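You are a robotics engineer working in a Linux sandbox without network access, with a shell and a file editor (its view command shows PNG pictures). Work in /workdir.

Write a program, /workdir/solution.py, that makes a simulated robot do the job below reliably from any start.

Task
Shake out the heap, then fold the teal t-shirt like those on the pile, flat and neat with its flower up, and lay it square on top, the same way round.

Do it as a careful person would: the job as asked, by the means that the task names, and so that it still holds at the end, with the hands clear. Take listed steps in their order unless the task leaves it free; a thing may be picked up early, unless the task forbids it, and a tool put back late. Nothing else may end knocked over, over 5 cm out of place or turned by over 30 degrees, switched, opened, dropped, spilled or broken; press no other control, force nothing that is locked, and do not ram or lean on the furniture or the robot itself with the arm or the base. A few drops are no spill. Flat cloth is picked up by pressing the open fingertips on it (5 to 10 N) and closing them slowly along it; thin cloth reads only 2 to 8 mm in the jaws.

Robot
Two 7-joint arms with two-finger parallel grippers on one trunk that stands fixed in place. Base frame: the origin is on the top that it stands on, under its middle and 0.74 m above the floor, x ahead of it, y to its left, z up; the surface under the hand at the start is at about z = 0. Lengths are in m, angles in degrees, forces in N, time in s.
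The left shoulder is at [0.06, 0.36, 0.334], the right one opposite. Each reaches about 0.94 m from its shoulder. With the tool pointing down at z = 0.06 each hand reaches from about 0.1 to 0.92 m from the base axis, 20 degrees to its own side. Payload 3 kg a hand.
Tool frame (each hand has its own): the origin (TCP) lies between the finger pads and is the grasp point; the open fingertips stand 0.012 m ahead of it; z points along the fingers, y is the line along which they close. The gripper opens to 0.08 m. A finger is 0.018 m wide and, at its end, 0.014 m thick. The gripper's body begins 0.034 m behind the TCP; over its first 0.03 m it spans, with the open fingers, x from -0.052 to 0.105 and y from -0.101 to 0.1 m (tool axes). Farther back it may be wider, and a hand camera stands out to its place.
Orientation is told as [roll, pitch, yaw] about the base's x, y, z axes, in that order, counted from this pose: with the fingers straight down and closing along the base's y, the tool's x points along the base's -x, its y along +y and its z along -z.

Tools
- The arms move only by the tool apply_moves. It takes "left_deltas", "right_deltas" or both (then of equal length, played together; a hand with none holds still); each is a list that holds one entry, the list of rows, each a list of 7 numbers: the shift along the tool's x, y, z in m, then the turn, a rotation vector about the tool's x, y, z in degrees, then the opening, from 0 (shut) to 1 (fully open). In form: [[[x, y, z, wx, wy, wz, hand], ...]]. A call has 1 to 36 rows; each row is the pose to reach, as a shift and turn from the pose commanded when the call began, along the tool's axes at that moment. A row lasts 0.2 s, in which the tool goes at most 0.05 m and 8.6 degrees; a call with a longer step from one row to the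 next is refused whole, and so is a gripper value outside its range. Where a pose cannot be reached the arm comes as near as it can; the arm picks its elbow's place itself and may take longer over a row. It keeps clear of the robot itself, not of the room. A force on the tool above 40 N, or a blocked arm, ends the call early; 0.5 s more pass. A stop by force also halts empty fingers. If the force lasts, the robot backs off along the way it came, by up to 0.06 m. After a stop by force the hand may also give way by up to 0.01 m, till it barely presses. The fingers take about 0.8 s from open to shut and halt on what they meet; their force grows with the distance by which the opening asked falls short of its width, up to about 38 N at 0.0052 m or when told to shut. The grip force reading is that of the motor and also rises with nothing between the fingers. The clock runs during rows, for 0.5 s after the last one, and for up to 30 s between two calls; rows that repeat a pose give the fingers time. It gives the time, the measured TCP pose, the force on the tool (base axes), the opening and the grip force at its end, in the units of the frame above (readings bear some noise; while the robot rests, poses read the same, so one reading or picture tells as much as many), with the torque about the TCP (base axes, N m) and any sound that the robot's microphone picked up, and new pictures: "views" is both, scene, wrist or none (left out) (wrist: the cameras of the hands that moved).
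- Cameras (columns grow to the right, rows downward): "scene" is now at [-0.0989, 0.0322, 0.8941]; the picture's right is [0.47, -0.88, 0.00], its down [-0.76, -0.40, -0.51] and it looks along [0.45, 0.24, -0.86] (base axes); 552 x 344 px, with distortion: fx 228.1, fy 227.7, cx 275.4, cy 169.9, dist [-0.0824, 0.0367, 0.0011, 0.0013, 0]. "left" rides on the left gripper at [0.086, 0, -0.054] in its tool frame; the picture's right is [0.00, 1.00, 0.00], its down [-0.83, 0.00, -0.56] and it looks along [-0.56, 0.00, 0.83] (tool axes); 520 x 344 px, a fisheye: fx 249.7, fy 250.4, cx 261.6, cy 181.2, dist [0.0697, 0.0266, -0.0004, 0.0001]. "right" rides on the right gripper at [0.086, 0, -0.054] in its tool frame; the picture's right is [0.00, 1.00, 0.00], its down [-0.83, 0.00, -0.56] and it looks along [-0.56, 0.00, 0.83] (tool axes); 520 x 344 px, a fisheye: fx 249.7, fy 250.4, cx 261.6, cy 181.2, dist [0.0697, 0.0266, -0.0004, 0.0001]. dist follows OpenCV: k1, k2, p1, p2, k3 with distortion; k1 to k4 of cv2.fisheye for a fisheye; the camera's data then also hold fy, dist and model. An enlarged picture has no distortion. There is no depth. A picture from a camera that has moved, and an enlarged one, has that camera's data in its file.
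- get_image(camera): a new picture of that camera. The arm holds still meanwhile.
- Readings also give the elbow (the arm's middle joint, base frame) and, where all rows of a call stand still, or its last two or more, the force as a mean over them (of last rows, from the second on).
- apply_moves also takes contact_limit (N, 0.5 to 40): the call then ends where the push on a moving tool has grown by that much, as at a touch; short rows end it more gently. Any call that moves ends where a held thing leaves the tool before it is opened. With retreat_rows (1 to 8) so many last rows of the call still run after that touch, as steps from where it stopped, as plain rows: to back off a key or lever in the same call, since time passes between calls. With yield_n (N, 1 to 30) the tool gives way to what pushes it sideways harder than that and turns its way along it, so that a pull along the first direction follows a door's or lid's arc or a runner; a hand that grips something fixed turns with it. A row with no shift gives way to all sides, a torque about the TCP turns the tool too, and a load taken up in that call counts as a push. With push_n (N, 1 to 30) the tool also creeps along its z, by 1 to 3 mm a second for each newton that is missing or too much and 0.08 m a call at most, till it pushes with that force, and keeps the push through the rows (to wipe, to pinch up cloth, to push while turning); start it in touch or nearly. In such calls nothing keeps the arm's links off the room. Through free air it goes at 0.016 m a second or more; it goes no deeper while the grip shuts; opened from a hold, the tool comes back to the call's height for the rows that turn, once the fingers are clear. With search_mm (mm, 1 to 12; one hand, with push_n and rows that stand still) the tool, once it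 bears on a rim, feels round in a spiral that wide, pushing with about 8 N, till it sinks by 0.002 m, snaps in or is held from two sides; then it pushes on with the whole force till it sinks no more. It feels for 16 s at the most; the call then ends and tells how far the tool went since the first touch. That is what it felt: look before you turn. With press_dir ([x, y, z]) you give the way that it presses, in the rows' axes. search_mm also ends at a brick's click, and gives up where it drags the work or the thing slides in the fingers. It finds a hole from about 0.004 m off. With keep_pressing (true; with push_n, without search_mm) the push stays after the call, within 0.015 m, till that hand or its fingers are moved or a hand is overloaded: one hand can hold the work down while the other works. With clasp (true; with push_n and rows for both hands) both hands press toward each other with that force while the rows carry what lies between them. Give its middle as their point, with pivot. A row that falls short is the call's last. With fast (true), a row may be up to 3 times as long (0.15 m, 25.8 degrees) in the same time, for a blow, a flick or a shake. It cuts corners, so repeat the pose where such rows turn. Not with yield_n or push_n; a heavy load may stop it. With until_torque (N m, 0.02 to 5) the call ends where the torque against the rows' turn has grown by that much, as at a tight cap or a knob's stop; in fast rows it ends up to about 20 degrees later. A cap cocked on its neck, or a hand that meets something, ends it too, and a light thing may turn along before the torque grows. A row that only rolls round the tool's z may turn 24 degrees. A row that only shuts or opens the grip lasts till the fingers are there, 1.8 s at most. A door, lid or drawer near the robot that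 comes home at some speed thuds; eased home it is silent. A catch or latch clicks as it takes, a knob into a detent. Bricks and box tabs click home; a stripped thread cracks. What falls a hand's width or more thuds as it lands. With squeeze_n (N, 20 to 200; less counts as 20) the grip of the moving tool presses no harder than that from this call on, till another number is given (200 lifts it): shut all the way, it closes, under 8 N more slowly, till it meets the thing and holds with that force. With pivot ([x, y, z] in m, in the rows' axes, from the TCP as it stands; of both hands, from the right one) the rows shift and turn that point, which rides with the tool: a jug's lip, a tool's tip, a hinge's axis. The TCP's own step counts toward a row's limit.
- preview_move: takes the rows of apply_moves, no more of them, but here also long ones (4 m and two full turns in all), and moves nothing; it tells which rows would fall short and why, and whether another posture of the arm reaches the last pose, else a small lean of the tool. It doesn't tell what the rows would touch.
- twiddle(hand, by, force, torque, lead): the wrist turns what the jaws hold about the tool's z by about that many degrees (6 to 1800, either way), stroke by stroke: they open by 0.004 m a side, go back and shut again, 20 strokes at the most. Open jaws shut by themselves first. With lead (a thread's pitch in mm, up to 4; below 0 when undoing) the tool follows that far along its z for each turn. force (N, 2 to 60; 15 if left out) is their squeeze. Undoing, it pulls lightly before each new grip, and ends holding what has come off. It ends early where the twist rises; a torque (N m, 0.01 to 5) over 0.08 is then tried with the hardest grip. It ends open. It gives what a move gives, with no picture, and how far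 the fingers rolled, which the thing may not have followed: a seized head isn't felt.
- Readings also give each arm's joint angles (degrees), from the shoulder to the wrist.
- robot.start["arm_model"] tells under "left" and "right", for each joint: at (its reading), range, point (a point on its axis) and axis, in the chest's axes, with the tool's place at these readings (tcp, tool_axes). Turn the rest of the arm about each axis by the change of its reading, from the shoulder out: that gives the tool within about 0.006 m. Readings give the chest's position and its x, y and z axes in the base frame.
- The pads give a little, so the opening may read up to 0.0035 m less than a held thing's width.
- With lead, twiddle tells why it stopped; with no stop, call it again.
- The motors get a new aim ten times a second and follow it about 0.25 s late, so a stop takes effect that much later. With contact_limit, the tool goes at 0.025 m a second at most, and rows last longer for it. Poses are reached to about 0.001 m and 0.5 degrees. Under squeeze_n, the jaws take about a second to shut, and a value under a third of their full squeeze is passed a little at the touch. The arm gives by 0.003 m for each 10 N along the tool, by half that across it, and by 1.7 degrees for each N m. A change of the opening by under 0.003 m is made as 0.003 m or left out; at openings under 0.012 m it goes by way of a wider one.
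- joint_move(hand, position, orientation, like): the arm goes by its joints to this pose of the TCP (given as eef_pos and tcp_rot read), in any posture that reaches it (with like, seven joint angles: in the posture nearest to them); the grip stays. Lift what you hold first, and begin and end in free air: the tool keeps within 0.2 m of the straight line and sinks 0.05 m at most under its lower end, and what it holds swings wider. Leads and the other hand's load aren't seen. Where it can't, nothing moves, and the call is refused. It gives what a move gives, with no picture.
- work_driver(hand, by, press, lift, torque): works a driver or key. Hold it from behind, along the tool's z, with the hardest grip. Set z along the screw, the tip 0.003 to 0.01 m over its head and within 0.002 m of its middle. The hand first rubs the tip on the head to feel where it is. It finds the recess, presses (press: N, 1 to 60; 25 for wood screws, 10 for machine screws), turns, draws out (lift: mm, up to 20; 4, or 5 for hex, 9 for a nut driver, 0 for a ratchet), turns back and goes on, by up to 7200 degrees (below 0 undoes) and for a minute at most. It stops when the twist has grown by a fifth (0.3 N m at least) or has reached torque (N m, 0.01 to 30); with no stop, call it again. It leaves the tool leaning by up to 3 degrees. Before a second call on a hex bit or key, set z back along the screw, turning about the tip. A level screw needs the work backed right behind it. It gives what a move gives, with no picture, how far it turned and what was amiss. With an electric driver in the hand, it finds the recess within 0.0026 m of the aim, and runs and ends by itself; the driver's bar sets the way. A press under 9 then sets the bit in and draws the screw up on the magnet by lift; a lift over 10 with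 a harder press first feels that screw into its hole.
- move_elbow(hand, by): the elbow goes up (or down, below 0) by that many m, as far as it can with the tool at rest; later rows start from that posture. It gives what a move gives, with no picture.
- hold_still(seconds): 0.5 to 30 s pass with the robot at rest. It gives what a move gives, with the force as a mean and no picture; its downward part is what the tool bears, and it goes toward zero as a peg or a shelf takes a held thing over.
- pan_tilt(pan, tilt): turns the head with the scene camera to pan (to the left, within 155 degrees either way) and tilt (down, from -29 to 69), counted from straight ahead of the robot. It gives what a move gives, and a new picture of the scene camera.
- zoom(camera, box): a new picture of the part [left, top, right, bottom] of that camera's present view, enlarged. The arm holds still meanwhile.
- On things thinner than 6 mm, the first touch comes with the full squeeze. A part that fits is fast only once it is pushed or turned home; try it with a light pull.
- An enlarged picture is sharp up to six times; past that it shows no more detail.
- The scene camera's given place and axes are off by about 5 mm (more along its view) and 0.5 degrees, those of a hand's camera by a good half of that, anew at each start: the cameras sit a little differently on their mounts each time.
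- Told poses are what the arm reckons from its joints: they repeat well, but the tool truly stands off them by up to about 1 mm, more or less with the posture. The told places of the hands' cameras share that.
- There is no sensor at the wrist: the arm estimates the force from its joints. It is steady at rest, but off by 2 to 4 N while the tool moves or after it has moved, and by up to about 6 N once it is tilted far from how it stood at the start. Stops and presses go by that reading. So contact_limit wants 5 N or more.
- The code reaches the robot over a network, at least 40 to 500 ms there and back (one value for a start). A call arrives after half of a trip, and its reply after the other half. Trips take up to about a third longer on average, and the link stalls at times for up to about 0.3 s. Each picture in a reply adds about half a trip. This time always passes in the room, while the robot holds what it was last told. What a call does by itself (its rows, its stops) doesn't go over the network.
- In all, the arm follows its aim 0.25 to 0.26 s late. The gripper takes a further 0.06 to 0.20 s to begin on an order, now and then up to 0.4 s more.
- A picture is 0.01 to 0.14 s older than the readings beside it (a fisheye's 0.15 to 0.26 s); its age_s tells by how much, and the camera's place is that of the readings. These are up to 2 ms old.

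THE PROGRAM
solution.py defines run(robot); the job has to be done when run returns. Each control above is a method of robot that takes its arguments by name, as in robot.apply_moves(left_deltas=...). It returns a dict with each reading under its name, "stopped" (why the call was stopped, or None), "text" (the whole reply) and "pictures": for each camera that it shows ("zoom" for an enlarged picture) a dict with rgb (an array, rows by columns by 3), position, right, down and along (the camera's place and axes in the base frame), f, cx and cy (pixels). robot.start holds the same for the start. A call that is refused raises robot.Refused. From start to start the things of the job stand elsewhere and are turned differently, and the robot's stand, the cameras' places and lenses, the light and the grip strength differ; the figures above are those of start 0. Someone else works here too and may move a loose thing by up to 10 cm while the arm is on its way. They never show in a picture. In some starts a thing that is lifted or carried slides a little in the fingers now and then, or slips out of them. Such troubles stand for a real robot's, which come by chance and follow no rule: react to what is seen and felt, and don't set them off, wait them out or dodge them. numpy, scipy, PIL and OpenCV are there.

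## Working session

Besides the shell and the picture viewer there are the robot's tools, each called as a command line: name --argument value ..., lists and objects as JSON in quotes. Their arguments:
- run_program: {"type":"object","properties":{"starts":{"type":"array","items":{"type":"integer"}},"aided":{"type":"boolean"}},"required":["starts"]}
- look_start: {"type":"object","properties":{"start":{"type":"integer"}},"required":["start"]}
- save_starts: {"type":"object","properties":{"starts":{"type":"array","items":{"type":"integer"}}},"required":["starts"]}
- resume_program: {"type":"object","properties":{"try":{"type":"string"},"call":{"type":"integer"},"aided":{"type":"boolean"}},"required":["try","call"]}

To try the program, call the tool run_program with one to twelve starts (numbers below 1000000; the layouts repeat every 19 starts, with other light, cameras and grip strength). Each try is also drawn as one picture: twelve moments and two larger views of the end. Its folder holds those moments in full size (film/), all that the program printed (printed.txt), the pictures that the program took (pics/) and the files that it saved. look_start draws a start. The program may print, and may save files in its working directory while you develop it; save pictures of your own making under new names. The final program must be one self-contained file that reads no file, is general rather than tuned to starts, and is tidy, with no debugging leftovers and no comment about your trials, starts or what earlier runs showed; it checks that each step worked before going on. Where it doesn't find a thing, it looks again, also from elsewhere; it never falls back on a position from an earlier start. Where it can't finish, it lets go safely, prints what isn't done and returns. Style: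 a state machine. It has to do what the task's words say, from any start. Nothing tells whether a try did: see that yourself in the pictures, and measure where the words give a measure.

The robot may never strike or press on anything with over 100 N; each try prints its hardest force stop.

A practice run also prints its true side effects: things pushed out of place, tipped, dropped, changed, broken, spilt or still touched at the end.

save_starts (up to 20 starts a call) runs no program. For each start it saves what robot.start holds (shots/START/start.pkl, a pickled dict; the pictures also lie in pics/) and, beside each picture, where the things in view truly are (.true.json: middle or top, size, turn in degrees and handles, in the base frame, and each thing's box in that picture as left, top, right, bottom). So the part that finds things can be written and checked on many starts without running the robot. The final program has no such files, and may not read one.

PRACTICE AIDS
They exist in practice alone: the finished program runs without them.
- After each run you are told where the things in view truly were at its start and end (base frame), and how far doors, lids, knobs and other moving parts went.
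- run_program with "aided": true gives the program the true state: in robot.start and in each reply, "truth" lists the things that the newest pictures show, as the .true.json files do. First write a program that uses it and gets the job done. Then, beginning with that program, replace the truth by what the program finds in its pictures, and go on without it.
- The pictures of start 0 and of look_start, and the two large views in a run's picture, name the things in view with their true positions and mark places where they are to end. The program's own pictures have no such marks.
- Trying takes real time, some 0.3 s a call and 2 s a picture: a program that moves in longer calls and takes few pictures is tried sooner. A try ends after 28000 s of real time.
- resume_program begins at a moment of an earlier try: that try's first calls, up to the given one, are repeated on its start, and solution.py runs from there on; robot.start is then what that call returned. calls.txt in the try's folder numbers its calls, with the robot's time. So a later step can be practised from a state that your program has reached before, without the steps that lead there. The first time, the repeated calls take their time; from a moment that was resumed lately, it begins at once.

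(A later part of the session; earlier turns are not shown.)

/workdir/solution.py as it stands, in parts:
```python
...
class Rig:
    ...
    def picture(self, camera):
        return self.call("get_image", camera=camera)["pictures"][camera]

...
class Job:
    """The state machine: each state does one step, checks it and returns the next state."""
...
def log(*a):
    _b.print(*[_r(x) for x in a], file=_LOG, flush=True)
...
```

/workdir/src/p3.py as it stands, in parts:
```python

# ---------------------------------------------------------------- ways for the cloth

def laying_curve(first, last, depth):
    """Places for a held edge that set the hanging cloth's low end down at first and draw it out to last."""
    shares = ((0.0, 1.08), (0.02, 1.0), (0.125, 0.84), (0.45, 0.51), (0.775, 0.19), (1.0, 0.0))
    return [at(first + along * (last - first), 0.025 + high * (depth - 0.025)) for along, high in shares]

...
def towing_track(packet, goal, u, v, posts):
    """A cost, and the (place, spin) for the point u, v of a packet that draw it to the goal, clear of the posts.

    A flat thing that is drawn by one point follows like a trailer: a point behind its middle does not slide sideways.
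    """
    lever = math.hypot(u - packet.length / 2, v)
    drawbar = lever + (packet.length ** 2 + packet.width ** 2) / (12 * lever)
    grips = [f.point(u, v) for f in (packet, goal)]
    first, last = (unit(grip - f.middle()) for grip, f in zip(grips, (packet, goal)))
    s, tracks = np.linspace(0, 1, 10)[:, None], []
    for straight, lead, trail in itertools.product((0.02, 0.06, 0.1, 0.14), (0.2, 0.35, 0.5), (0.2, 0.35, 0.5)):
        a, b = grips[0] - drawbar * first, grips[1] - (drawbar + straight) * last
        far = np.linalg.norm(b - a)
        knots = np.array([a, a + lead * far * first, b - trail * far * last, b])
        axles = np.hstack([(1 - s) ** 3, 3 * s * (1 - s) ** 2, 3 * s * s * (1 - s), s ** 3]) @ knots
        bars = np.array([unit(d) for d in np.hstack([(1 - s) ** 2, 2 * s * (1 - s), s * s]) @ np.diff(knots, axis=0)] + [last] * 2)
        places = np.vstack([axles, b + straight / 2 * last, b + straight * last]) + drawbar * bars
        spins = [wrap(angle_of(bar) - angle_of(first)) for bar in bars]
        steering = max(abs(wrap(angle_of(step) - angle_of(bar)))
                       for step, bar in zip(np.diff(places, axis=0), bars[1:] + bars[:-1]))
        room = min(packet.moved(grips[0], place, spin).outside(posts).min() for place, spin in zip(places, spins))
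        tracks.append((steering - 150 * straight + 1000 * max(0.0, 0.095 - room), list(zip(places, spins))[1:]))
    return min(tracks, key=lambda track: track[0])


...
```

```bash
cd /workdir && cat dev/w1.py dev/s8p.py dev/s8.py dev/stop.py dev/build.py dev/hook.py dev/model.py dev/lg.sh dev/all.sh; cat dev/mock.py
```

```text
def _viewpoint(spot, height, axes):
    sight = axes @ turn(ACROSS, -22)[:, 2]
    return spot + sight * height / sight[2] - axes @ HAND_CAMERA, axes, 1.0
_move = Rig.move
def _move2(self, ways, speed=0.245, **k):
    if speed != 0.12:
        return _move(self, ways, speed, **k)
    (hand, way), = ways.items()
    eye = OTHER[hand]
    log('TRACK', [w[0] for w in way])
    back = -unit(way[-1][0] - way[-2][0])[:2]
    spot = at(self.room.pile.middle() + 0.14 * back, 0.03)
    placed = False
    for i, point in enumerate(way):
        _move(self, {hand: [point]}, speed, ease=1)
        if not placed and np.linalg.norm(point[0] - way[-1][0]) < 0.33:
            offers = []
            for off, slant, yaw in itertools.product((0, -25, -50), (30, 42), ALL_YAWS):
                axes = leaning(0.0, slant * turned(back, off)) @ TOOL_DOWN @ down(yaw, 22)
                offers.append((abs(off) + 0.3 * slant, [_viewpoint(spot, 0.33, axes)]))
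            w = self.choose({eye: offers, hand: [(0, [point] + way[i + 1:])]})
            log('OBSERVER', w and w[eye][0][:2])
            if w:
                _move(self, {eye: w[eye]}, 0.4, rest=1); placed = True
        self.picture(eye if placed else 'scene')
    _move(self, {eye: [(self.place(eye) - 0.15 * ACROSS,)]}, 0.4)
Rig.move = _move2
_init = Job.__init__
def _init2(self, robot):
    robot.start.setdefault('arm_model', _MODEL)
    _init(self, robot)
Job.__init__ = _init2
def _setup(self):
    r = self.room
    r.far, r.left, r.pile, r.pile_top = 0.645, 0.84, Frame(np.array([0.072, 0.563]), heading(4), 0.217, 0.180), 0.042
    self.middle = 0.0
    self.shirt = Frame(np.array([0.57, 0.0]), -AHEAD[:2])
    self.packet = Frame(np.array([0.29, 0.01]), AHEAD[:2], 0.21)
    return self.check_packet
Job.survey = _setup
_init = Job.__init__
def _init2(self, robot):
    robot.start.setdefault('arm_model', _MODEL)
    _init(self, robot)
Job.__init__ = _init2
def _setup(self):
    r = self.room
    r.far, r.left, r.pile, r.pile_top = 0.645, 0.84, Frame(np.array([0.072, 0.563]), heading(4), 0.217, 0.180), 0.042
    self.middle = 0.0
    self.shirt = Frame(np.array([0.57, 0.0]), -AHEAD[:2])
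    return self.check_flat
Job.survey = _setup
def _stop(self):
    self.rig.picture('scene')
    return None
Job.recover = _stop
_let = Job.let_go
def _let2(self, hands, *a, **k):
    log('   let_go', {h: (self.rig.place(h), yaw_of(self.rig.axes(h)), self.rig.axes(h)[:, 2]) for h in hands})
    return _let(self, hands, *a, **k)
Job.let_go = _let2
_pinch = Job.pinch
def _pinch2(self, ways, *a, **k):
    log('   pinch', {h: (w[1][0], yaw_of(w[1][1]), w[1][1][:, 2]) for h, w in ways.items()})
    return _pinch(self, ways, *a, **k)
Job.pinch = _pinch2
import sys,re
s=open('src/p1.py').read()+open('src/p2.py').read()+open('src/p3.py').read()
if len(sys.argv)>1:
    body=s[s.index('# ------------------------------------------------------------ states'):]
    states=[n for n in re.findall(r'    def (\w+)\(self\):',body) if n not in ('find_shirt','hem_from_head','give_up','goal')]
    s+='\n_STATES=%r\n'%states+open('dev/hook2.py').read()
    for f in sys.argv[1:]:
        if f!='-': s+=open(f).read()
open('solution.py','w').write(s)
compile(s,'solution.py','exec')


import time as _time, json as _json
_T0 = _time.time()
_call = Rig.call
TRUTH = {}
_LOG = open('log.txt', 'w')
def log(*a):
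    print(*[np.round(x, 4).tolist() if isinstance(x, (np.ndarray, np.floating, float)) else x for x in a], file=_LOG, flush=True)
def _traced(self, tool, **o):
    r = _call(self, tool, **o)
    self.n = getattr(self, 'n', 0) + 1
    for t in r.get('truth') or []:
        TRUTH[t['name']] = t
    if 'left_eef_pos' in r:
        f = lambda v: ' '.join('%.3f' % x for x in v)
        g = lambda v: ' '.join('%.0f' % x for x in v)
        notes = [l[:420] for l in r['text'].split('\n') if any(w in l for w in ('leant', 'stopped', 'short', 'sound', 'thud', 'could not', 'near as', 'reach', 'slower', 'longer'))]
        n = len((o.get('left_deltas') or o.get('right_deltas') or [[]])[0])
        log('#%d %s n=%d t=%.1f w=%.0f' % (self.n, tool[:5], n, r['t'], _time.time() - _T0),
              *['| %s %s F %s w %.4f q %s' % (h[0], f(r[h + '_eef_pos']), ' '.join('%.1f' % x for x in r[h + '_contact_force']), r[h + '_gripper_width'], g(r[h + '_joint angles'])) for h in HANDS if h + '_deltas' in o or o.get('hand') == h], *(['!!'] + notes if notes else []))
    t = [t for t in r.get('truth') or [] if t['name'] == 'teal t-shirt']
    if t and r.get('pictures'):
        log('#%d TRUE' % self.n, _json.dumps({k: v for k, v in t[0].items() if k not in ('name', 'box', 'boxes', 'centre', 'corners')}))
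    return r
Rig.call = _traced

_MODEL={'left': {'at': [-14.09, -29.87, -1.03, 146.25, -0.49, 63.62, -14.73], 'range': [[-164.0, 164.0], [-99.0, 99.0], [-164.0, 164.0], [6.0, 174.0], [-164.0, 164.0], [-33.0, 179.0], [-209.0, 119.0]], 'point': [[0.06, 0.36, 0.0], [0.06, 0.36, 0.0], [-0.0926, 0.3217, 0.2741], [-0.0236, 0.3405, 0.3151], [0.3443, 0.4382, 0.2184], [0.3443, 0.4382, 0.2184], [0.4294, 0.4605, 0.1114]], 'axis': [[0.0, 0.0, -1.0], [-0.2435, 0.9699, 0.0], [0.483, 0.1213, -0.8672], [-0.2586, 0.9659, -0.009], [-0.8664, -0.2279, 0.4444], [-0.255, 0.967, -0.0013], [-0.0003, 0.0013, 1.0]], 'slides': [False, False, False, False, False, False, False], 'tcp': [0.4295, 0.4603, 0.0114], 'tool_axes': [[-1.0, -0.0007, -0.0003], [-0.0007, 1.0, -0.0013], [0.0003, -0.0013, -1.0]]}, 'right': {'at': [34.8, 6.98, 4.65, 103.92, -0.61, 69.09, 39.56], 'range': [[-164.0, 164.0], [-99.0, 99.0], [-164.0, 164.0], [6.0, 174.0], [-164.0, 164.0], [-33.0, 179.0], [-209.0, 119.0]], 'point': [[0.06, -0.36, 0.0], [0.06, -0.36, 0.0], [0.0915, -0.3381, 0.3137], [0.1547, -0.286, 0.3037], [0.4543, -0.0391, 0.244], [0.4543, -0.0391, 0.244], [0.5221, 0.0171, 0.137]], 'axis': [[0.0, 0.0, 1.0], [-0.5707, 0.8212, 0.0], [0.0998, 0.0693, 0.9926], [-0.6349, 0.7725, 0.0099], [0.7196, 0.596, -0.3563], [-0.6379, 0.7701, -0.0001], [0.0005, 0.0003, -1.0]], 'slides': [False, False, False, False, False, False, False], 'tcp': [0.5221, 0.0171, 0.037], 'tool_axes': [[-1.0, -0.0013, -0.0005], [-0.0013, 1.0, 0.0003], [0.0005, 0.0003, -1.0]]}}
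# usage: lg.sh run [from-state-regex] ; brief log without plain moves
grep -v TRUE runs/$1/log.txt | grep -v -E "^#[0-9]+ (apply|joint|move_)[^!]*$" | cut -c1-${2:-230}
c=${1:-F}
(OMP_NUM_THREADS=1 python3 dev/mock.py $c 0 1 2 3 4 5 6 7 8 9 > /tmp/a.txt 2>&1 &  OMP_NUM_THREADS=1 python3 dev/mock.py $c 10 11 12 13 14 15 16 17 18 > /tmp/b.txt 2>&1; wait); cat /tmp/a.txt /tmp/b.txt | cut -c1-260
"""Offline dry run: kinematic robot, painted pictures, scripted cloth."""
import sys,pickle,json,time
exec(open('src/p1.py').read()+open('src/p2.py').read()+open('src/p3.py').read())
PILES={0:(.163,.562,-17),1:None}
def dens(P,n=12):
    P=np.array(P,float); return np.vstack([np.linspace(a,b,n,endpoint=False) for a,b in zip(P,np.roll(P,-1,0))])
def shirt_poly(tuck):
    t=[(0.27,0.18),(0.36,0.18)] if tuck else [(0.27,0.205),(0.33,0.24)]
    h=[(0,0.157),(0.26,0.157)]+t+[(0.39,0.135),(0.44,0.055),(0.425,0)]
    return h+[(u,-v) for u,v in h[-2::-1]]
class Refused(Exception): pass
class Mock:
    Refused=Refused
    def __init__(s,n,case):
        s.start=pickle.load(open(f'shots/{n}/start.pkl','rb')); s.case=case
        s.arms={h:Arm(s.start,h) for h in HANDS}; s.q={h:np.array([s.start[h+'_joint angles']]) for h in HANDS}
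        s.w={h:0.08 for h in HANDS}; s.t=0; s.head=s.start['head pan, tilt']
        T=json.load(open(f'shots/{n}/pics/000_scene.true.json'))['things']; c=np.array(T[0]['centre'][:2])
        s.far=0.645 if c[0]<0.15 else 0.745; s.left=0.545 if c[1]<0 else 0.845
        import glob
        p=[t for m in (n,n+19) for f in glob.glob(f'shots/{m}/pics/*.true.json') for t in json.load(open(f))['things'] if 'yaw' in t]
        if p: p=max(p,key=lambda t:t['centre'][2]); pc,pa=np.array(p['centre'][:2]),p['yaw']+90
        else:
            b=[as_folded(x) for x in patches(s.start['pictures']['scene'],0.04,Room(s.far,s.left).bounds())]; b=[x for x in b if x][0]; pc,pa=b.point(b.length/2),angle_of(b.along)
        s.pile=Frame(pc-0.106*heading(pa),heading(pa),0.212,0.178)
        s.cloth=[c+0.085*heading(a) for a in range(0,360,30)]; s.cmd={h:s.fk(h) for h in HANDS}
        s.flower=None; s.worst={}; s.state=''; s.room=Room(s.far,s.left,s.pile,0.042); s.calls=0
    def fk(s,h):
        a=s.arms[h]; T,S=a.links(s.q[h]); return T[0,7]@a.tcp+S[0,7],T[0,7]@a.tool
    def reply(s,cams=()):
        s.calls+=1
        r={'t':s.t,'stopped':None,'text':'','pictures':{c:s.paint(c) for c in cams}}
        for h in HANDS:
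            p,R=s.fk(h); r[h+'_eef_pos']=p; r[h+'_tcp_rot']=Rotation.from_matrix(R@TOOL_DOWN).as_euler('xyz',degrees=True)
            r[h+'_gripper_width']=s.w[h]; r[h+'_joint angles']=s.q[h][0]
        return r
    def paint(s,cam):
        if cam in HANDS:
            pic=dict(s.start['pictures'][cam]); p,R=s.fk(cam)
            pic.update(position=p+R@HAND_CAMERA,right=R[:,1],down=R@[-.829,0,-.559],along=R@[-.559,0,.829])
        else:
            pic=dict(s.start['pictures']['scene']); pan,tilt=s.head; R=turn(UP,pan)@turn(ACROSS,tilt)
            pic.update(right=-R[:,1],down=-R[:,2],along=R[:,0])
        H,W=pic['rgb'].shape[:2]; im=np.full((H,W,3),(120,115,110),np.uint8)
        d=rays(pic,np.mgrid[:W,:H].reshape(2,-1).T); g=pic['position']-d*(pic['position'][2]/np.minimum(d[:,2:],-1e-6))
        im[((g[:,0]<s.far)&(g[:,0]>-.1)&(g[:,1]<s.left)&(g[:,1]>s.left-1.24)).reshape(W,H).T]=(160,125,85)
        def poly(P,z,c):
            P=np.insert(dens(P),2,z,axis=1)
            if ((P-pic['position'])@pic['along']).min()>0.03: cv2.fillPoly(im,[np.rint(project(pic,P)*8).astype(np.int32)],c,shift=3)
        def flower(c,z):
            for k in range(5): poly([c+0.025*heading(72*k)+0.011*heading(a) for a in range(0,360,30)],z,(230,230,220))
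        if cam in HANDS or s.left<0.6:
            poly(s.pile.corners(),0.042,(40,130,140)); flower(s.pile.point(0.075),0.042)
        if s.cloth is not None: poly(s.cloth,0.006,(40,130,140))
        if s.flower is not None: flower(s.flower,0.01)
        pic['rgb']=im; return pic
    def note(s):
        b={h:s.arms[h].balls(s.q[h])[0] for h in HANDS}
        v=dict(arms=gap(b['left'],RADIUS,b['right'],RADIUS),wall=min(s.room.to_walls(x) for x in b.values()),gnd=min(s.room.to_ground(x) for x in b.values()),q6=min(q[0,5] for q in s.q.values()),own=min(gap(x[WRIST],RADIUS[WRIST],x[TRUNK],RADIUS[TRUNK]) for x in b.values()))
        w=s.worst.setdefault(s.state,{})
        for k in v: w[k]=min(w.get(k,9),v[k])
    def apply_moves(s,views=None,fast=False,push_n=None,**k):
        hs=[h for h in HANDS if h+'_deltas' in k]; n=len(k[hs[0]+'_deltas'][0]); assert n<=36
        base=dict(s.cmd)
        for i in range(n):
            for h in hs:
                row=k[h+'_deltas'][0][i]; assert 0<=row[6]<=1
                p=base[h][0]+base[h][1]@row[:3]; R=base[h][1]@Rotation.from_rotvec(row[3:6],degrees=True).as_matrix()
                f=3 if fast else 1
                if np.linalg.norm(p-s.cmd[h][0])>0.05*f or np.degrees(Rotation.from_matrix(R.T@s.cmd[h][1]).magnitude())>8.6*f: raise Refused('step')
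                s.cmd[h]=p,R
                s.q[h],m=s.arms[h].solve(s.q[h],(p-(0.008*UP if push_n else 0))[None],R[None],8); s.w[h]=max(0.003,row[6]*JAW)
                w=s.worst.setdefault(s.state,{}); w['miss']=min(w.get('miss',0),-m[0])
            s.note(); s.t+=0.2
        if push_n:
            for h in hs: s.cmd[h]=s.fk(h)
        s.t+=0.7
        if views and s.state=='fold_half': s.cloth=[p-[0.11,0] for p in s.cloth]
        return s.reply(hs if views else ())
    def get_image(s,camera): return s.reply([camera])
    def pan_tilt(s,pan,tilt): s.head=pan,tilt; return s.reply(['scene'])
    def zoom(s,camera,box): return {'pictures':{'zoom':s.paint('scene')}}
    def move_elbow(s,hand,by):
        s.q[hand]=s.arms[hand].upright(*s.fk(hand))[None]; s.t+=2; print('   elbow',hand,s.state); return s.reply()
    def joint_move(s,hand,position,orientation,like):
        s.swings=getattr(s,'swings',0)+1
        for q in np.linspace(s.q[hand][0],like,20): s.q[hand]=q[None]; s.note()
        s.cmd[hand]=s.fk(hand); s.t+=2; return s.reply()
_choose=Rig.choose
DEBUG=[False]
def why(rig,offers):
    res=rig.rehearse({h:[w for _,w in o] for h,o in offers.items()})
    for h in offers:
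        balls,room,strain=res[h]; print('   why unreachable',int(np.isinf(strain).sum())); room=np.where(np.isinf(strain),-9+room,room)
        i=int(np.argmax(room)); b=balls[i]
        terms=dict(wall=rig.room.to_walls(b)-.015,own=gap(b[:,WRIST],RADIUS[WRIST],b[:,TRUNK],RADIUS[TRUNK])-.02,mast=gap(b[:,WRIST],RADIUS[WRIST],MAST[:,:3],MAST[:,3])-.01,gnd=3*rig.room.to_ground(b))
        w=offers[h][i][1]
        print('   why',h,'ok',int((room>=0).sum()),'/',len(room),'best',round(room[i],3),'cost',offers[h][i][0],{k:(round(float(v.min()),3),int(v.argmin())) for k,v in terms.items()},'of',len(b),np.round(w[1 if len(w)>1 else 0][0],3))
    g=[(gap(res['left'][0][i],RADIUS,res['right'][0][j],RADIUS),i,j) for i in (np.where((res['left'][1]>=0)&np.isfinite(res['left'][2]))[0] if 'left' in offers else [0])[:120] for j in (np.where((res['right'][1]>=0)&np.isfinite(res['right'][2]))[0] if 'right' in offers else [0])[:120]]
    if g: x=max(g,key=lambda x:x[0].min()); k=int(x[0].argmin()); a,b=res['left'][0][x[1],k],res['right'][0][x[2],k]; d=cdist(a,b)-RADIUS[:,None]-RADIUS; print('   why arms',np.round(x[0],3).tolist(),np.unravel_index(d.argmin(),d.shape),a[-6].round(2),b[-6].round(2))
def choose(self,offers,*a):
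    r=_choose(self,offers,*a)
    if r is None and DEBUG[0] and not a: why(self,offers)
    return r
Rig.choose=choose
_safe=Rig.safe
def safe(self,ways):
    r=_safe(self,ways)
    if not r and DEBUG[0]: why(self,{h:[(0,w)] for h,w in ways.items()}); print({h:self.joints(h).round() for h in HANDS},{h:yaw_of(self.axes(h)) for h in HANDS})
    return r
Rig.safe=safe
def dry(n,case,verbose=False):
    DEBUG[0]=verbose; m=Mock(n,case); job=Job(m); G=globals(); job.check_stack=lambda:None
    G['hanging_outline']=lambda pic,grip: np.rint(project(pic,np.array([grip,grip-(0.47 if job.passes else 0.3)*UP,grip-0.1*ACROSS]))).astype(int)
    G['lowest_tip']=lambda sc,a,b,grip: grip+[-0.03,0.03*(-1)**n,-(0.43 if job.passes else 0.24)]
    orig=job.let_go
    m.hem=np.array([-1.,0]); Patch.seam=lambda p,f: 0.05*(f.along@m.hem>0.9); G['flower_shows']=lambda p,g: False
    def let_go(hands,*a,**k):
        L,R=[job.rig.place(h)[:2] for h in HANDS]; st=m.state; c=(L+R)/2; m.flower=None
        if st=='spread_by_corners':
            j=1 if n%2 else -1; m.cloth=[c+[x,j*y] for x,y in ((-.01,.26),(.05,.2),(.18,.05),(.25,-.07),(.27,-.14),(.15,-.15),(.03,-.2),(-.01,-.26))]
        elif st=='spread_by_sleeves':
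            m.cloth=[c+p for p in ((-.01,.235),(.05,.2),(.06,.157),(.33,.157),(.33,-.157),(.06,-.157),(.05,-.2),(-.01,-.235))]
            if case in 'F': m.flower=c+[0.06,0]
            m.hem=np.array([-1.,0])
            if case in 'STUV' and not hasattr(m,'did'):
                m.did=1
                m.hem=heading((90,-90,70,-110)['STUV'.index(case)]+10*(n%3-1)); f=Frame(c+[0.18,0]-0.2*m.hem,m.hem); m.cloth=[f.point(*p) for p in shirt_poly(1)]
                if n%2: m.flower=f.point(0.28)
        elif st in ('lay_face_down','turn_round'):
            d=np.array([-1.,0] if st=='lay_face_down' else [0,-1.]); m.hem=d; m.f=Frame(c-0.02*d,d); m.P=np.array(shirt_poly(n%2)); m.cloth=[m.f.point(*p) for p in m.P]
            if case=='R' and not hasattr(m,'did'): m.did=1; m.f=Frame(c-0.025*d,d); m.cloth=[m.f.point(min(p[0],0.37),p[1]*0.94) for p in m.P]
            if st=='turn_round': m.flower=m.f.point(0.29)
        elif st=='fold_side':
            sd=job.sides_left[0]; m.P[:,1]=sd*np.minimum(sd*m.P[:,1],job.crease(m.P[:,0])); m.cloth=[m.f.point(*p) for p in m.P]
        elif st=='fold_half':
            m.cloth=[c+p for p in ((-.19,.09),(.02,.092),(.03,.05),(.03,-.05),(.02,-.092),(-.19,-.09))]; m.flower=c+[-0.12,0]
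        elif st=='tow': m.cloth=None
        if verbose: print('   release',st,[(h,np.round(job.rig.place(h),3).tolist(),round(yaw_of(job.rig.axes(h))),round(math.degrees(math.acos(min(1,-job.rig.axes(h)[2,2]))))) for h in hands])
        orig(hands,*a,**k)
    job.let_go=let_go
    state=job.survey; out=[]
    while state:
        m.state=state.__name__; t=time.time(); t0=m.t
        try: state=state()
        except Trouble as e:
            import traceback
            print(n,case,'TROUBLE in',m.state,e,[f.name+':%d'%f.lineno for f in traceback.extract_tb(e.__traceback__)][1:]); return job,m
        if verbose: print(m.state,'cpu %.1f sim %.0f'%(time.time()-t,m.t-t0),{k:round(float(v),3) for k,v in m.worst.get(m.state,{}).items()})
    print(n,case,'turned'*('turn_round' in m.worst),job.spreads,getattr(m,'swings',0),'ok t=%.0f calls=%d middle=%.2f top=%.3f'%(m.t,m.calls,job.middle,job.room.pile_top),{k:(round(float(min(w[k] for w in m.worst.values())),3),min(m.worst,key=lambda s:m.worst[s][k])) for k in ('arms','wall','q6','gnd','own')})
    return job,m
if __name__=='__main__':
    ns=[int(a) for a in sys.argv[2:]]
    for n in ns:
        for case in sys.argv[1].replace('v',''): dry(n,case,'v' in sys.argv[1])
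```

```bash
cd /workdir && python3 - <<'E'
s=open('src/p3.py').read()
s=s.replace("""        places = np.vstack([axles, b + straight / 2 * last, b + straight * last]) + drawbar * bars
""","""        places = np.vstack([axles, b + straight / 2 * last, b + (straight + SLACK) * last]) + drawbar * bars
""")
s=s.replace("""# ---------------------------------------------------------------- ways for the cloth

""","""# ---------------------------------------------------------------- ways for the cloth

SLACK = 0.018


""")
s=s.replace("""    A flat thing that is drawn by one point follows like a trailer: a point behind its middle does not slide sideways.
""","""    A flat thing that is drawn by one point follows like a trailer: a point behind its middle does not slide sideways.
    The track ends a little beyond the goal, for the slack of the cloth that is gathered in the grip.
""")
open('src/p3.py','w').write(s)
E
cat dev/hook2.py; time sh dev/all.sh F
```

```text
import time as _time, json as _json, builtins as _b
_T0 = _time.time()
_call = Rig.call
_LOG = open('log.txt', 'w')
_N = [0]
def _r(x):
    if isinstance(x, (np.ndarray, np.floating, float)): return np.round(x, 3).tolist()
    if isinstance(x, Frame): return 'Frame(%s %.0fdeg %.3fx%.3f)' % (np.round(x.origin, 3).tolist(), angle_of(x.along), x.length, x.width)
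    if isinstance(x, dict): return {k: _r(v) for k, v in x.items()}
    if isinstance(x, (list, tuple)): return [_r(v) for v in x]
    return x
def log(*a):
    _b.print(*[_r(x) for x in a], file=_LOG, flush=True)
def print(*a):
    _b.print(*a); log('PRINT', *a)
def _traced(self, tool, **o):
    r = _call(self, tool, **o)
    _N[0] += 1
    if 'left_eef_pos' in r and tool not in ('get_image', 'pan_tilt'):
        f = lambda v: ' '.join('%.3f' % x for x in v)
        g = lambda v: ' '.join('%.0f' % x for x in v)
        notes = [l[:420] for l in r['text'].split('\n') if any(w in l for w in ('leant', 'stopped', 'short', 'sound', 'thud', 'could not', 'near as', 'reach', 'slower', 'longer'))]
        n = len((o.get('left_deltas') or o.get('right_deltas') or [[]])[0])
        log('#%d %s n=%d t=%.1f w=%.0f' % (_N[0], tool[:5], n, r['t'], _time.time() - _T0),
              *['| %s %s F %s w %.4f q %s' % (h[0], f(r[h + '_eef_pos']), ' '.join('%.1f' % x for x in r[h + '_contact_force']), r[h + '_gripper_width'], g(r[h + '_joint angles'])) for h in HANDS if h + '_deltas' in o or o.get('hand') == h], *(['!!'] + notes if notes else []))
    t = [t for t in r.get('truth') or [] if t['name'] == 'teal t-shirt']
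    if t and r.get('pictures'):
        log('#%d TRUE' % _N[0], _json.dumps({k: v for k, v in t[0].items() if k not in ('name', 'box', 'boxes', 'centre')}, separators=(',', ':')))
    return r
Rig.call = _traced
def _state(name):
    f = getattr(Job, name)
    def g(self):
        log('STATE', name, 'after call', _N[0], 'wall %.0f' % (_time.time() - _T0))
        return f(self)
    g.__name__ = name
    setattr(Job, name, g)
for _n in _STATES: _state(_n)
def _logged(name, show=lambda a, r: r):
    f = globals()[name]
    def g(*a, **k):
        r = f(*a, **k); log('  ', name, show(a, r)); return r
    globals()[name] = g
_logged('table_edges'); _logged('lowest_tip')
_logged('as_folded', lambda a, r: (r, a[0].flower(), a[0].flower_area * 1e4, a[0].area))
_logged('flower_shows'); _logged('open_hem', lambda a, r: (r, r and a[0].seam(r)))
_ab = as_body
def as_body(patch, toward, reach):
    r = _ab(patch, toward, reach)
    if reach > 0.17: log('   as_body', r, 'flower', patch.flower_area * 1e4, 'area', patch.area)
    return r
   elbow right spread_by_corners
   elbow right lay_face_down
0 F turned 4 8 ok t=262 calls=142 middle=0.00 top=0.041 {'arms': (0.026, 'fold_side'), 'wall': (0.022, 'fold_side'), 'q6': (6.534, 'spread_by_hem'), 'gnd': (0.017, 'spread_by_hem'), 'own': (0.087, 'fold_side')}
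   elbow right spread_by_corners
   elbow right turn_round
   elbow right lay_face_down
1 F turned 4 8 ok t=257 calls=140 middle=0.00 top=0.040 {'arms': (0.037, 'turn_round'), 'wall': (0.023, 'fold_side'), 'q6': (8.106, 'spread_by_hem'), 'gnd': (0.017, 'spread_by_hem'), 'own': (0.102, 'turn_round')}
   elbow left spread_by_corners
   elbow right spread_by_corners
2 F turned 4 5 ok t=252 calls=134 middle=0.00 top=0.041 {'arms': (0.022, 'fold_side'), 'wall': (0.02, 'fold_side'), 'q6': (4.293, 'lay_face_down'), 'gnd': (0.017, 'spread_by_hem'), 'own': (0.079, 'fold_side')}
   elbow right spread_by_corners
   elbow left spread_by_sleeves
   elbow right lay_face_down
3 F turned 4 6 ok t=252 calls=135 middle=0.00 top=0.041 {'arms': (0.025, 'fold_side'), 'wall': (0.027, 'spread_by_hem'), 'q6': (7.985, 'spread_by_hem'), 'gnd': (0.017, 'spread_by_hem'), 'own': (0.096, 'fold_side')}
   elbow left spread_by_corners
   elbow right spread_by_sleeves
4 F turned 4 6 ok t=268 calls=147 middle=0.00 top=0.040 {'arms': (0.022, 'fold_side'), 'wall': (0.023, 'lay_face_down'), 'q6': (4.257, 'spread_by_hem'), 'gnd': (0.014, 'fold_half'), 'own': (0.049, 'fold_side')}
   elbow right spread_by_corners
   elbow right turn_round
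   elbow right lay_face_down
5 F turned 4 4 ok t=242 calls=131 middle=0.00 top=0.040 {'arms': (0.031, 'turn_round'), 'wall': (0.023, 'fold_side'), 'q6': (8.141, 'spread_by_hem'), 'gnd': (0.017, 'spread_by_hem'), 'own': (0.107, 'spread_by_corners')}
6 F turned 4 9 ok t=266 calls=143 middle=-0.16 top=0.040 {'arms': (0.023, 'turn_round'), 'wall': (0.01, 'survey'), 'q6': (4.789, 'turn_round'), 'gnd': (0.009, 'fold_side'), 'own': (0.044, 'fold_side')}
   elbow left spread_by_sleeves
7 F turned 4 12 ok t=266 calls=142 middle=-0.19 top=0.041 {'arms': (0.033, 'turn_round'), 'wall': (0.016, 'survey'), 'q6': (9.0, 'survey'), 'gnd': (0.007, 'fold_side'), 'own': (0.049, 'fold_side')}
   elbow left spread_by_corners
   elbow right spread_by_sleeves
8 F turned 4 4 ok t=251 calls=133 middle=0.00 top=0.040 {'arms': (0.022, 'fold_side'), 'wall': (-0.006, 'survey'), 'q6': (3.525, 'tow'), 'gnd': (0.014, 'fold_half'), 'own': (0.049, 'fold_side')}
9 F turned 4 9 ok t=259 calls=139 middle=-0.14 top=0.040 {'arms': (0.033, 'lay_face_down'), 'wall': (0.019, 'lay_face_down'), 'q6': (8.554, 'lay_face_down'), 'gnd': (0.003, 'fold_side'), 'own': (0.043, 'tow')}
   elbow left spread_by_corners
   elbow right turn_round
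10 F turned 4 12 ok t=274 calls=150 middle=-0.20 top=0.040 {'arms': (0.03, 'fold_side'), 'wall': (0.011, 'survey'), 'q6': (7.783, 'fold_side'), 'gnd': (0.004, 'fold_side'), 'own': (0.041, 'tow')}
   elbow right spread_by_corners
   elbow right lay_face_down
11 F turned 4 8 ok t=256 calls=139 middle=0.00 top=0.040 {'arms': (0.022, 'fold_side'), 'wall': (0.027, 'spread_by_hem'), 'q6': (9.0, 'survey'), 'gnd': (0.017, 'spread_by_hem'), 'own': (0.102, 'turn_round')}
12 F turned 4 9 ok t=267 calls=141 middle=-0.15 top=0.041 {'arms': (0.029, 'spread_by_hem'), 'wall': (0.023, 'fold_side'), 'q6': (5.765, 'fold_side'), 'gnd': (0.005, 'fold_side'), 'own': (0.055, 'fold_side')}
   elbow right spread_by_corners
   elbow right turn_round
   elbow right lay_face_down
13 F turned 4 8 ok t=258 calls=140 middle=0.00 top=0.040 {'arms': (0.037, 'turn_round'), 'wall': (0.023, 'fold_side'), 'q6': (8.13, 'spread_by_hem'), 'gnd': (0.017, 'spread_by_hem'), 'own': (0.094, 'tow')}
14 F turned 4 5 ok t=261 calls=138 middle=-0.16 top=0.041 {'arms': (0.026, 'spread_by_hem'), 'wall': (0.015, 'survey'), 'q6': (8.207, 'fold_side'), 'gnd': (0.005, 'fold_side'), 'own': (0.063, 'tow')}
   elbow left spread_by_corners
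   elbow right spread_by_corners
15 F turned 4 5 ok t=264 calls=145 middle=0.00 top=0.040 {'arms': (0.03, 'fold_side'), 'wall': (0.027, 'spread_by_hem'), 'q6': (5.225, 'spread_by_hem'), 'gnd': (0.014, 'fold_half'), 'own': (0.024, 'tow')}
   elbow left turn_round
16 F turned 4 9 ok t=272 calls=147 middle=-0.20 top=0.041 {'arms': (0.024, 'turn_round'), 'wall': (0.019, 'survey'), 'q6': (6.559, 'fold_side'), 'gnd': (0.008, 'fold_side'), 'own': (0.033, 'fold_side')}
   elbow right spread_by_corners
   elbow left turn_round
17 F turned 4 6 ok t=251 calls=134 middle=0.00 top=0.040 {'arms': (0.03, 'fold_side'), 'wall': (0.018, 'survey'), 'q6': (6.117, 'fold_side'), 'gnd': (0.014, 'fold_half'), 'own': (0.064, 'turn_round')}
   elbow left spread_by_corners
   elbow right spread_by_corners
   elbow right lay_face_down
18 F turned 4 5 ok t=254 calls=137 middle=0.00 top=0.040 {'arms': (0.03, 'fold_side'), 'wall': (0.022, 'fold_side'), 'q6': (4.816, 'spread_by_hem'), 'gnd': (0.017, 'spread_by_hem'), 'own': (0.106, 'fold_half')}
real	2m34.547s
user	4m47.773s
sys	0m1.493s
```

```bash
cd /workdir && cp -r src src_v4 && sed -e '1,4d' dev/stop.py > dev/trace.py && cat > dev/stop2.py <<'E'
_rec = Job.recover
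def _stop(self):
    self.recovers = getattr(self, 'recovers', 0) + 1
    if self.recovers > 2 or self.rig.now['t'] > 230:
        self.rig.picture('scene')
        log('DEV STOP')
        return None
    return _rec(self)
_stop.__name__ = 'recover'
Job.recover = _stop
E
python3 dev/build.py dev/stop2.py dev/trace.py && tail -30 solution.py
```

```text
        r = f(*a, **k); log('  ', name, show(a, r)); return r
    globals()[name] = g
_logged('table_edges'); _logged('lowest_tip')
_logged('as_folded', lambda a, r: (r, a[0].flower(), a[0].flower_area * 1e4, a[0].area))
_logged('flower_shows'); _logged('open_hem', lambda a, r: (r, r and a[0].seam(r)))
_ab = as_body
def as_body(patch, toward, reach):
    r = _ab(patch, toward, reach)
    if reach > 0.17: log('   as_body', r, 'flower', patch.flower_area * 1e4, 'area', patch.area)
    return r
_rec = Job.recover
def _stop(self):
    self.recovers = getattr(self, 'recovers', 0) + 1
    if self.recovers > 2 or self.rig.now['t'] > 230:
        self.rig.picture('scene')
        log('DEV STOP')
        return None
    return _rec(self)
_stop.__name__ = 'recover'
Job.recover = _stop
_let = Job.let_go
def _let2(self, hands, *a, **k):
    log('   let_go', {h: (self.rig.place(h), yaw_of(self.rig.axes(h)), self.rig.axes(h)[:, 2]) for h in hands})
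    return _let(self, hands, *a, **k)
Job.let_go = _let2
_pinch = Job.pinch
def _pinch2(self, ways, *a, **k):
    log('   pinch', {h: (w[1][0], yaw_of(w[1][1]), w[1][1][:, 2]) for h, w in ways.items()})
    return _pinch(self, ways, *a, **k)
Job.pinch = _pinch2
```

run_program --starts '[0,7,10,15,2,14]' --aided true

```text
start 0: the program ran to its end; ended at 310 s after 140 calls; force stops 0; side effects: none; picture: runs/028_start0/film.png
truly, at the start (base frame, m): teal t-shirt middle [0.209, 0.113, 0.035], its own corners (two of the hem, then the upper outer ends) [[0.216, 0.157, 0.001], [0.236, 0.107, 0.002], [0.219, -0.002, 0.001], [0.151, 0.153, 0.001]], the middle of its top edge [0.208, 0.084, 0.056], 18% lying open; folded teal t-shirt middle [0.163, 0.562, 0.031], turned -107.0 degrees; folded teal t-shirt middle [0.172, 0.563, 0.01], turned -110.0 degrees; purple cloth middle [0.517, 0.684, 0.016], its own corners [[0.483, 0.796, 0.001], [0.429, 0.661, 0.013], [0.491, 0.526, 0.022], [0.628, 0.707, 0.001]], 37% lying open; window handle middle [0.779, -0.093, 0.587], turned to 0.0 degrees (shut 0.0, open 90.0)
truly, at the end (base frame, m): teal t-shirt middle [0.522, -0.007, 0.008], its own corners (two of the hem, then the upper outer ends) [[0.649, 0.126, 0.039], [0.653, -0.116, 0.02], [0.478, -0.163, 0.001], [0.384, 0.136, 0.019]], the middle of its top edge [0.335, -0.028, 0.002], 71% lying open
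truly, parts that move: window handle turns from 0 (shut) to 90 (open) degrees: 0 at the start, 0 to 0 on the way, 0 at the end
spread_by_sleeves: there is no room to pinch the sleeves
The shirt lies folded on the pile.

start 7: the program ran to its end; ended at 502 s after 221 calls; force stops 1, the hardest at 40 N; side effects: none; picture: runs/028_start7/film.png
truly, at the start (base frame, m): teal t-shirt middle [0.212, -0.191, 0.032], its own corners (two of the hem, then the upper outer ends) [[0.133, -0.195, 0.001], [0.205, -0.186, 0.001], [0.262, -0.289, 0.001], [0.157, -0.114, 0.001]], the middle of its top edge [0.296, -0.213, 0.005], 20% lying open
truly, at the end (base frame, m): teal t-shirt middle [0.187, 0.174, 0.055], its own corners (two of the hem, then the upper outer ends) [[0.285, 0.261, 0.043], [0.291, 0.209, 0.054], [0.221, 0.088, 0.044], [0.189, 0.177, 0.047]], the middle of its top edge [0.262, 0.222, 0.048], 25% lying open; purple cloth middle [0.518, 0.384, 0.016], its own corners [[0.483, 0.496, 0.001], [0.429, 0.361, 0.014], [0.491, 0.226, 0.022], [0.628, 0.407, 0.001]], 37% lying open; folded teal t-shirt middle [0.19, 0.15, 0.031], turned -77.0 degrees; folded teal t-shirt middle [0.215, 0.162, 0.01], turned -76.0 degrees; window handle middle [0.779, -0.393, 0.587], turned to 0.0 degrees (shut 0.0, open 90.0)
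truly, parts that move: window handle turns from 0 (shut) to 90 (open) degrees: 0 at the start, 0 to 0 on the way, 0 at the end
spread_by_sleeves: there is no room to pinch the sleeves
check_stack: the packet did not keep its shape
The shirt lies folded on the pile.

start 10: the program ran to its end; ended at 280 s after 106 calls; force stops 0; side effects: none; picture: runs/028_start10/film.png
truly, at the start (base frame, m): teal t-shirt middle [0.209, -0.187, 0.035], its own corners (two of the hem, then the upper outer ends) [[0.216, -0.143, 0.001], [0.236, -0.193, 0.002], [0.219, -0.302, 0.001], [0.151, -0.147, 0.001]], the middle of its top edge [0.208, -0.216, 0.056], 18% lying open
truly, at the end (base frame, m): teal t-shirt middle [0.51, -0.197, 0.007], its own corners (two of the hem, then the upper outer ends) [[0.649, -0.059, 0.011], [0.644, -0.301, 0.023], [0.378, -0.365, 0.014], [0.397, 0.013, 0.008]], the middle of its top edge [0.318, -0.207, 0.002], 78% lying open; purple cloth middle [0.517, 0.384, 0.016], its own corners [[0.483, 0.496, 0.001], [0.429, 0.361, 0.013], [0.491, 0.226, 0.022], [0.628, 0.407, 0.001]], 37% lying open; folded teal t-shirt middle [0.223, 0.153, 0.031], turned -111.0 degrees; folded teal t-shirt middle [0.233, 0.157, 0.01], turned -114.0 degrees
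truly, parts that move: window handle turns from 0 (shut) to 90 (open) degrees: 0 at the start, 0 to 0 on the way, 0 at the end
spread_by_sleeves: there is no room to pinch the sleeves
The shirt lies folded on the pile.

start 15: the program ran to its end; ended at 401 s after 179 calls; force stops 0; side effects: none; picture: runs/028_start15/film.png
truly, at the start (base frame, m): teal t-shirt middle [0.106, 0.091, 0.032], its own corners (two of the hem, then the upper outer ends) [[0.185, 0.095, 0.001], [0.113, 0.086, 0.001], [0.057, 0.189, 0.001], [0.161, 0.014, 0.001]], the middle of its top edge [0.022, 0.113, 0.005], 21% lying open; purple cloth middle [0.418, 0.683, 0.016], its own corners [[0.383, 0.795, 0.001], [0.329, 0.661, 0.013], [0.391, 0.526, 0.022], [0.528, 0.707, 0.001]], 37% lying open
truly, at the end (base frame, m): teal t-shirt middle [0.383, -0.005, 0.015], its own corners (two of the hem, then the upper outer ends) [[0.48, 0.034, 0.021], [0.488, -0.024, 0.013], [0.409, -0.011, 0.004], [0.38, 0.049, 0.008]], the middle of its top edge [0.412, -0.012, 0.035], 25% lying open; window handle middle [0.679, -0.094, 0.587], turned to 0.0 degrees (shut 0.0, open 90.0)
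truly, parts that move: window handle turns from 0 (shut) to 90 (open) degrees: 0 at the start, 0 to 0 on the way, 0 at the end
lay_face_down: there is no room to lay the shirt out
tow: a hand did not get to its place
The shirt lies folded on the pile.

start 2: the program ran to its end; ended at 251 s after 120 calls; force stops 0; side effects: none; picture: runs/028_start2/film.png
truly, at the start (base frame, m): teal t-shirt middle [0.209, 0.113, 0.035], its own corners (two of the hem, then the upper outer ends) [[0.216, 0.157, 0.001], [0.236, 0.107, 0.002], [0.219, -0.003, 0.001], [0.151, 0.153, 0.001]], the middle of its top edge [0.208, 0.083, 0.056], 18% lying open; folded teal t-shirt middle [0.226, 0.519, 0.031], turned -84.0 degrees; purple cloth middle [0.518, 0.683, 0.016], its own corners [[0.483, 0.795, 0.001], [0.429, 0.661, 0.013], [0.491, 0.526, 0.022], [0.628, 0.707, 0.001]], 37% lying open; folded teal t-shirt middle [0.238, 0.527, 0.01], turned -87.0 degrees
truly, at the end (base frame, m): teal t-shirt middle [0.194, 0.529, 0.054], its own corners (two of the hem, then the upper outer ends) [[0.299, 0.592, 0.058], [0.305, 0.519, 0.051], [0.238, 0.455, 0.056], [0.159, 0.571, 0.055]], the middle of its top edge [0.285, 0.555, 0.05], 28% lying open; folded teal t-shirt middle [0.236, 0.528, 0.01], turned -87.0 degrees; folded teal t-shirt middle [0.201, 0.536, 0.031], turned -79.0 degrees
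truly, parts that move: window handle turns from 0 (shut) to 90 (open) degrees: 0 at the start, 0 to 0 on the way, 0 at the end
check_stack: the packet did not keep its shape
The shirt lies folded on the pile.

start 14: the program ran to its end; ended at 281 s after 142 calls; force stops 0; side effects: tee is still touched; picture: runs/028_start14/film.png
truly, at the start (base frame, m): teal t-shirt middle [0.209, -0.187, 0.035], its own corners (two of the hem, then the upper outer ends) [[0.216, -0.143, 0.001], [0.236, -0.193, 0.002], [0.219, -0.302, 0.001], [0.151, -0.147, 0.001]], the middle of its top edge [0.208, -0.216, 0.056], 18% lying open
truly, at the end (base frame, m): teal t-shirt middle [0.41, -0.236, 0.154], its own corners (two of the hem, then the upper outer ends) [[0.559, -0.199, 0.302], [0.293, -0.2, 0.342], [0.246, -0.221, 0.042], [0.579, -0.227, 0.001]], the middle of its top edge [0.407, -0.202, 0.004], 17% lying open; window handle middle [0.779, -0.393, 0.587], turned to 0.0 degrees (shut 0.0, open 90.0)
truly, parts that move: window handle turns from 0 (shut) to 90 (open) degrees: 0 at the start, 0 to 0 on the way, 0 at the end
turn_round: a hand did not get to its place
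turn_round: a hand did not get to its place
The shirt lies folded on the pile.
```

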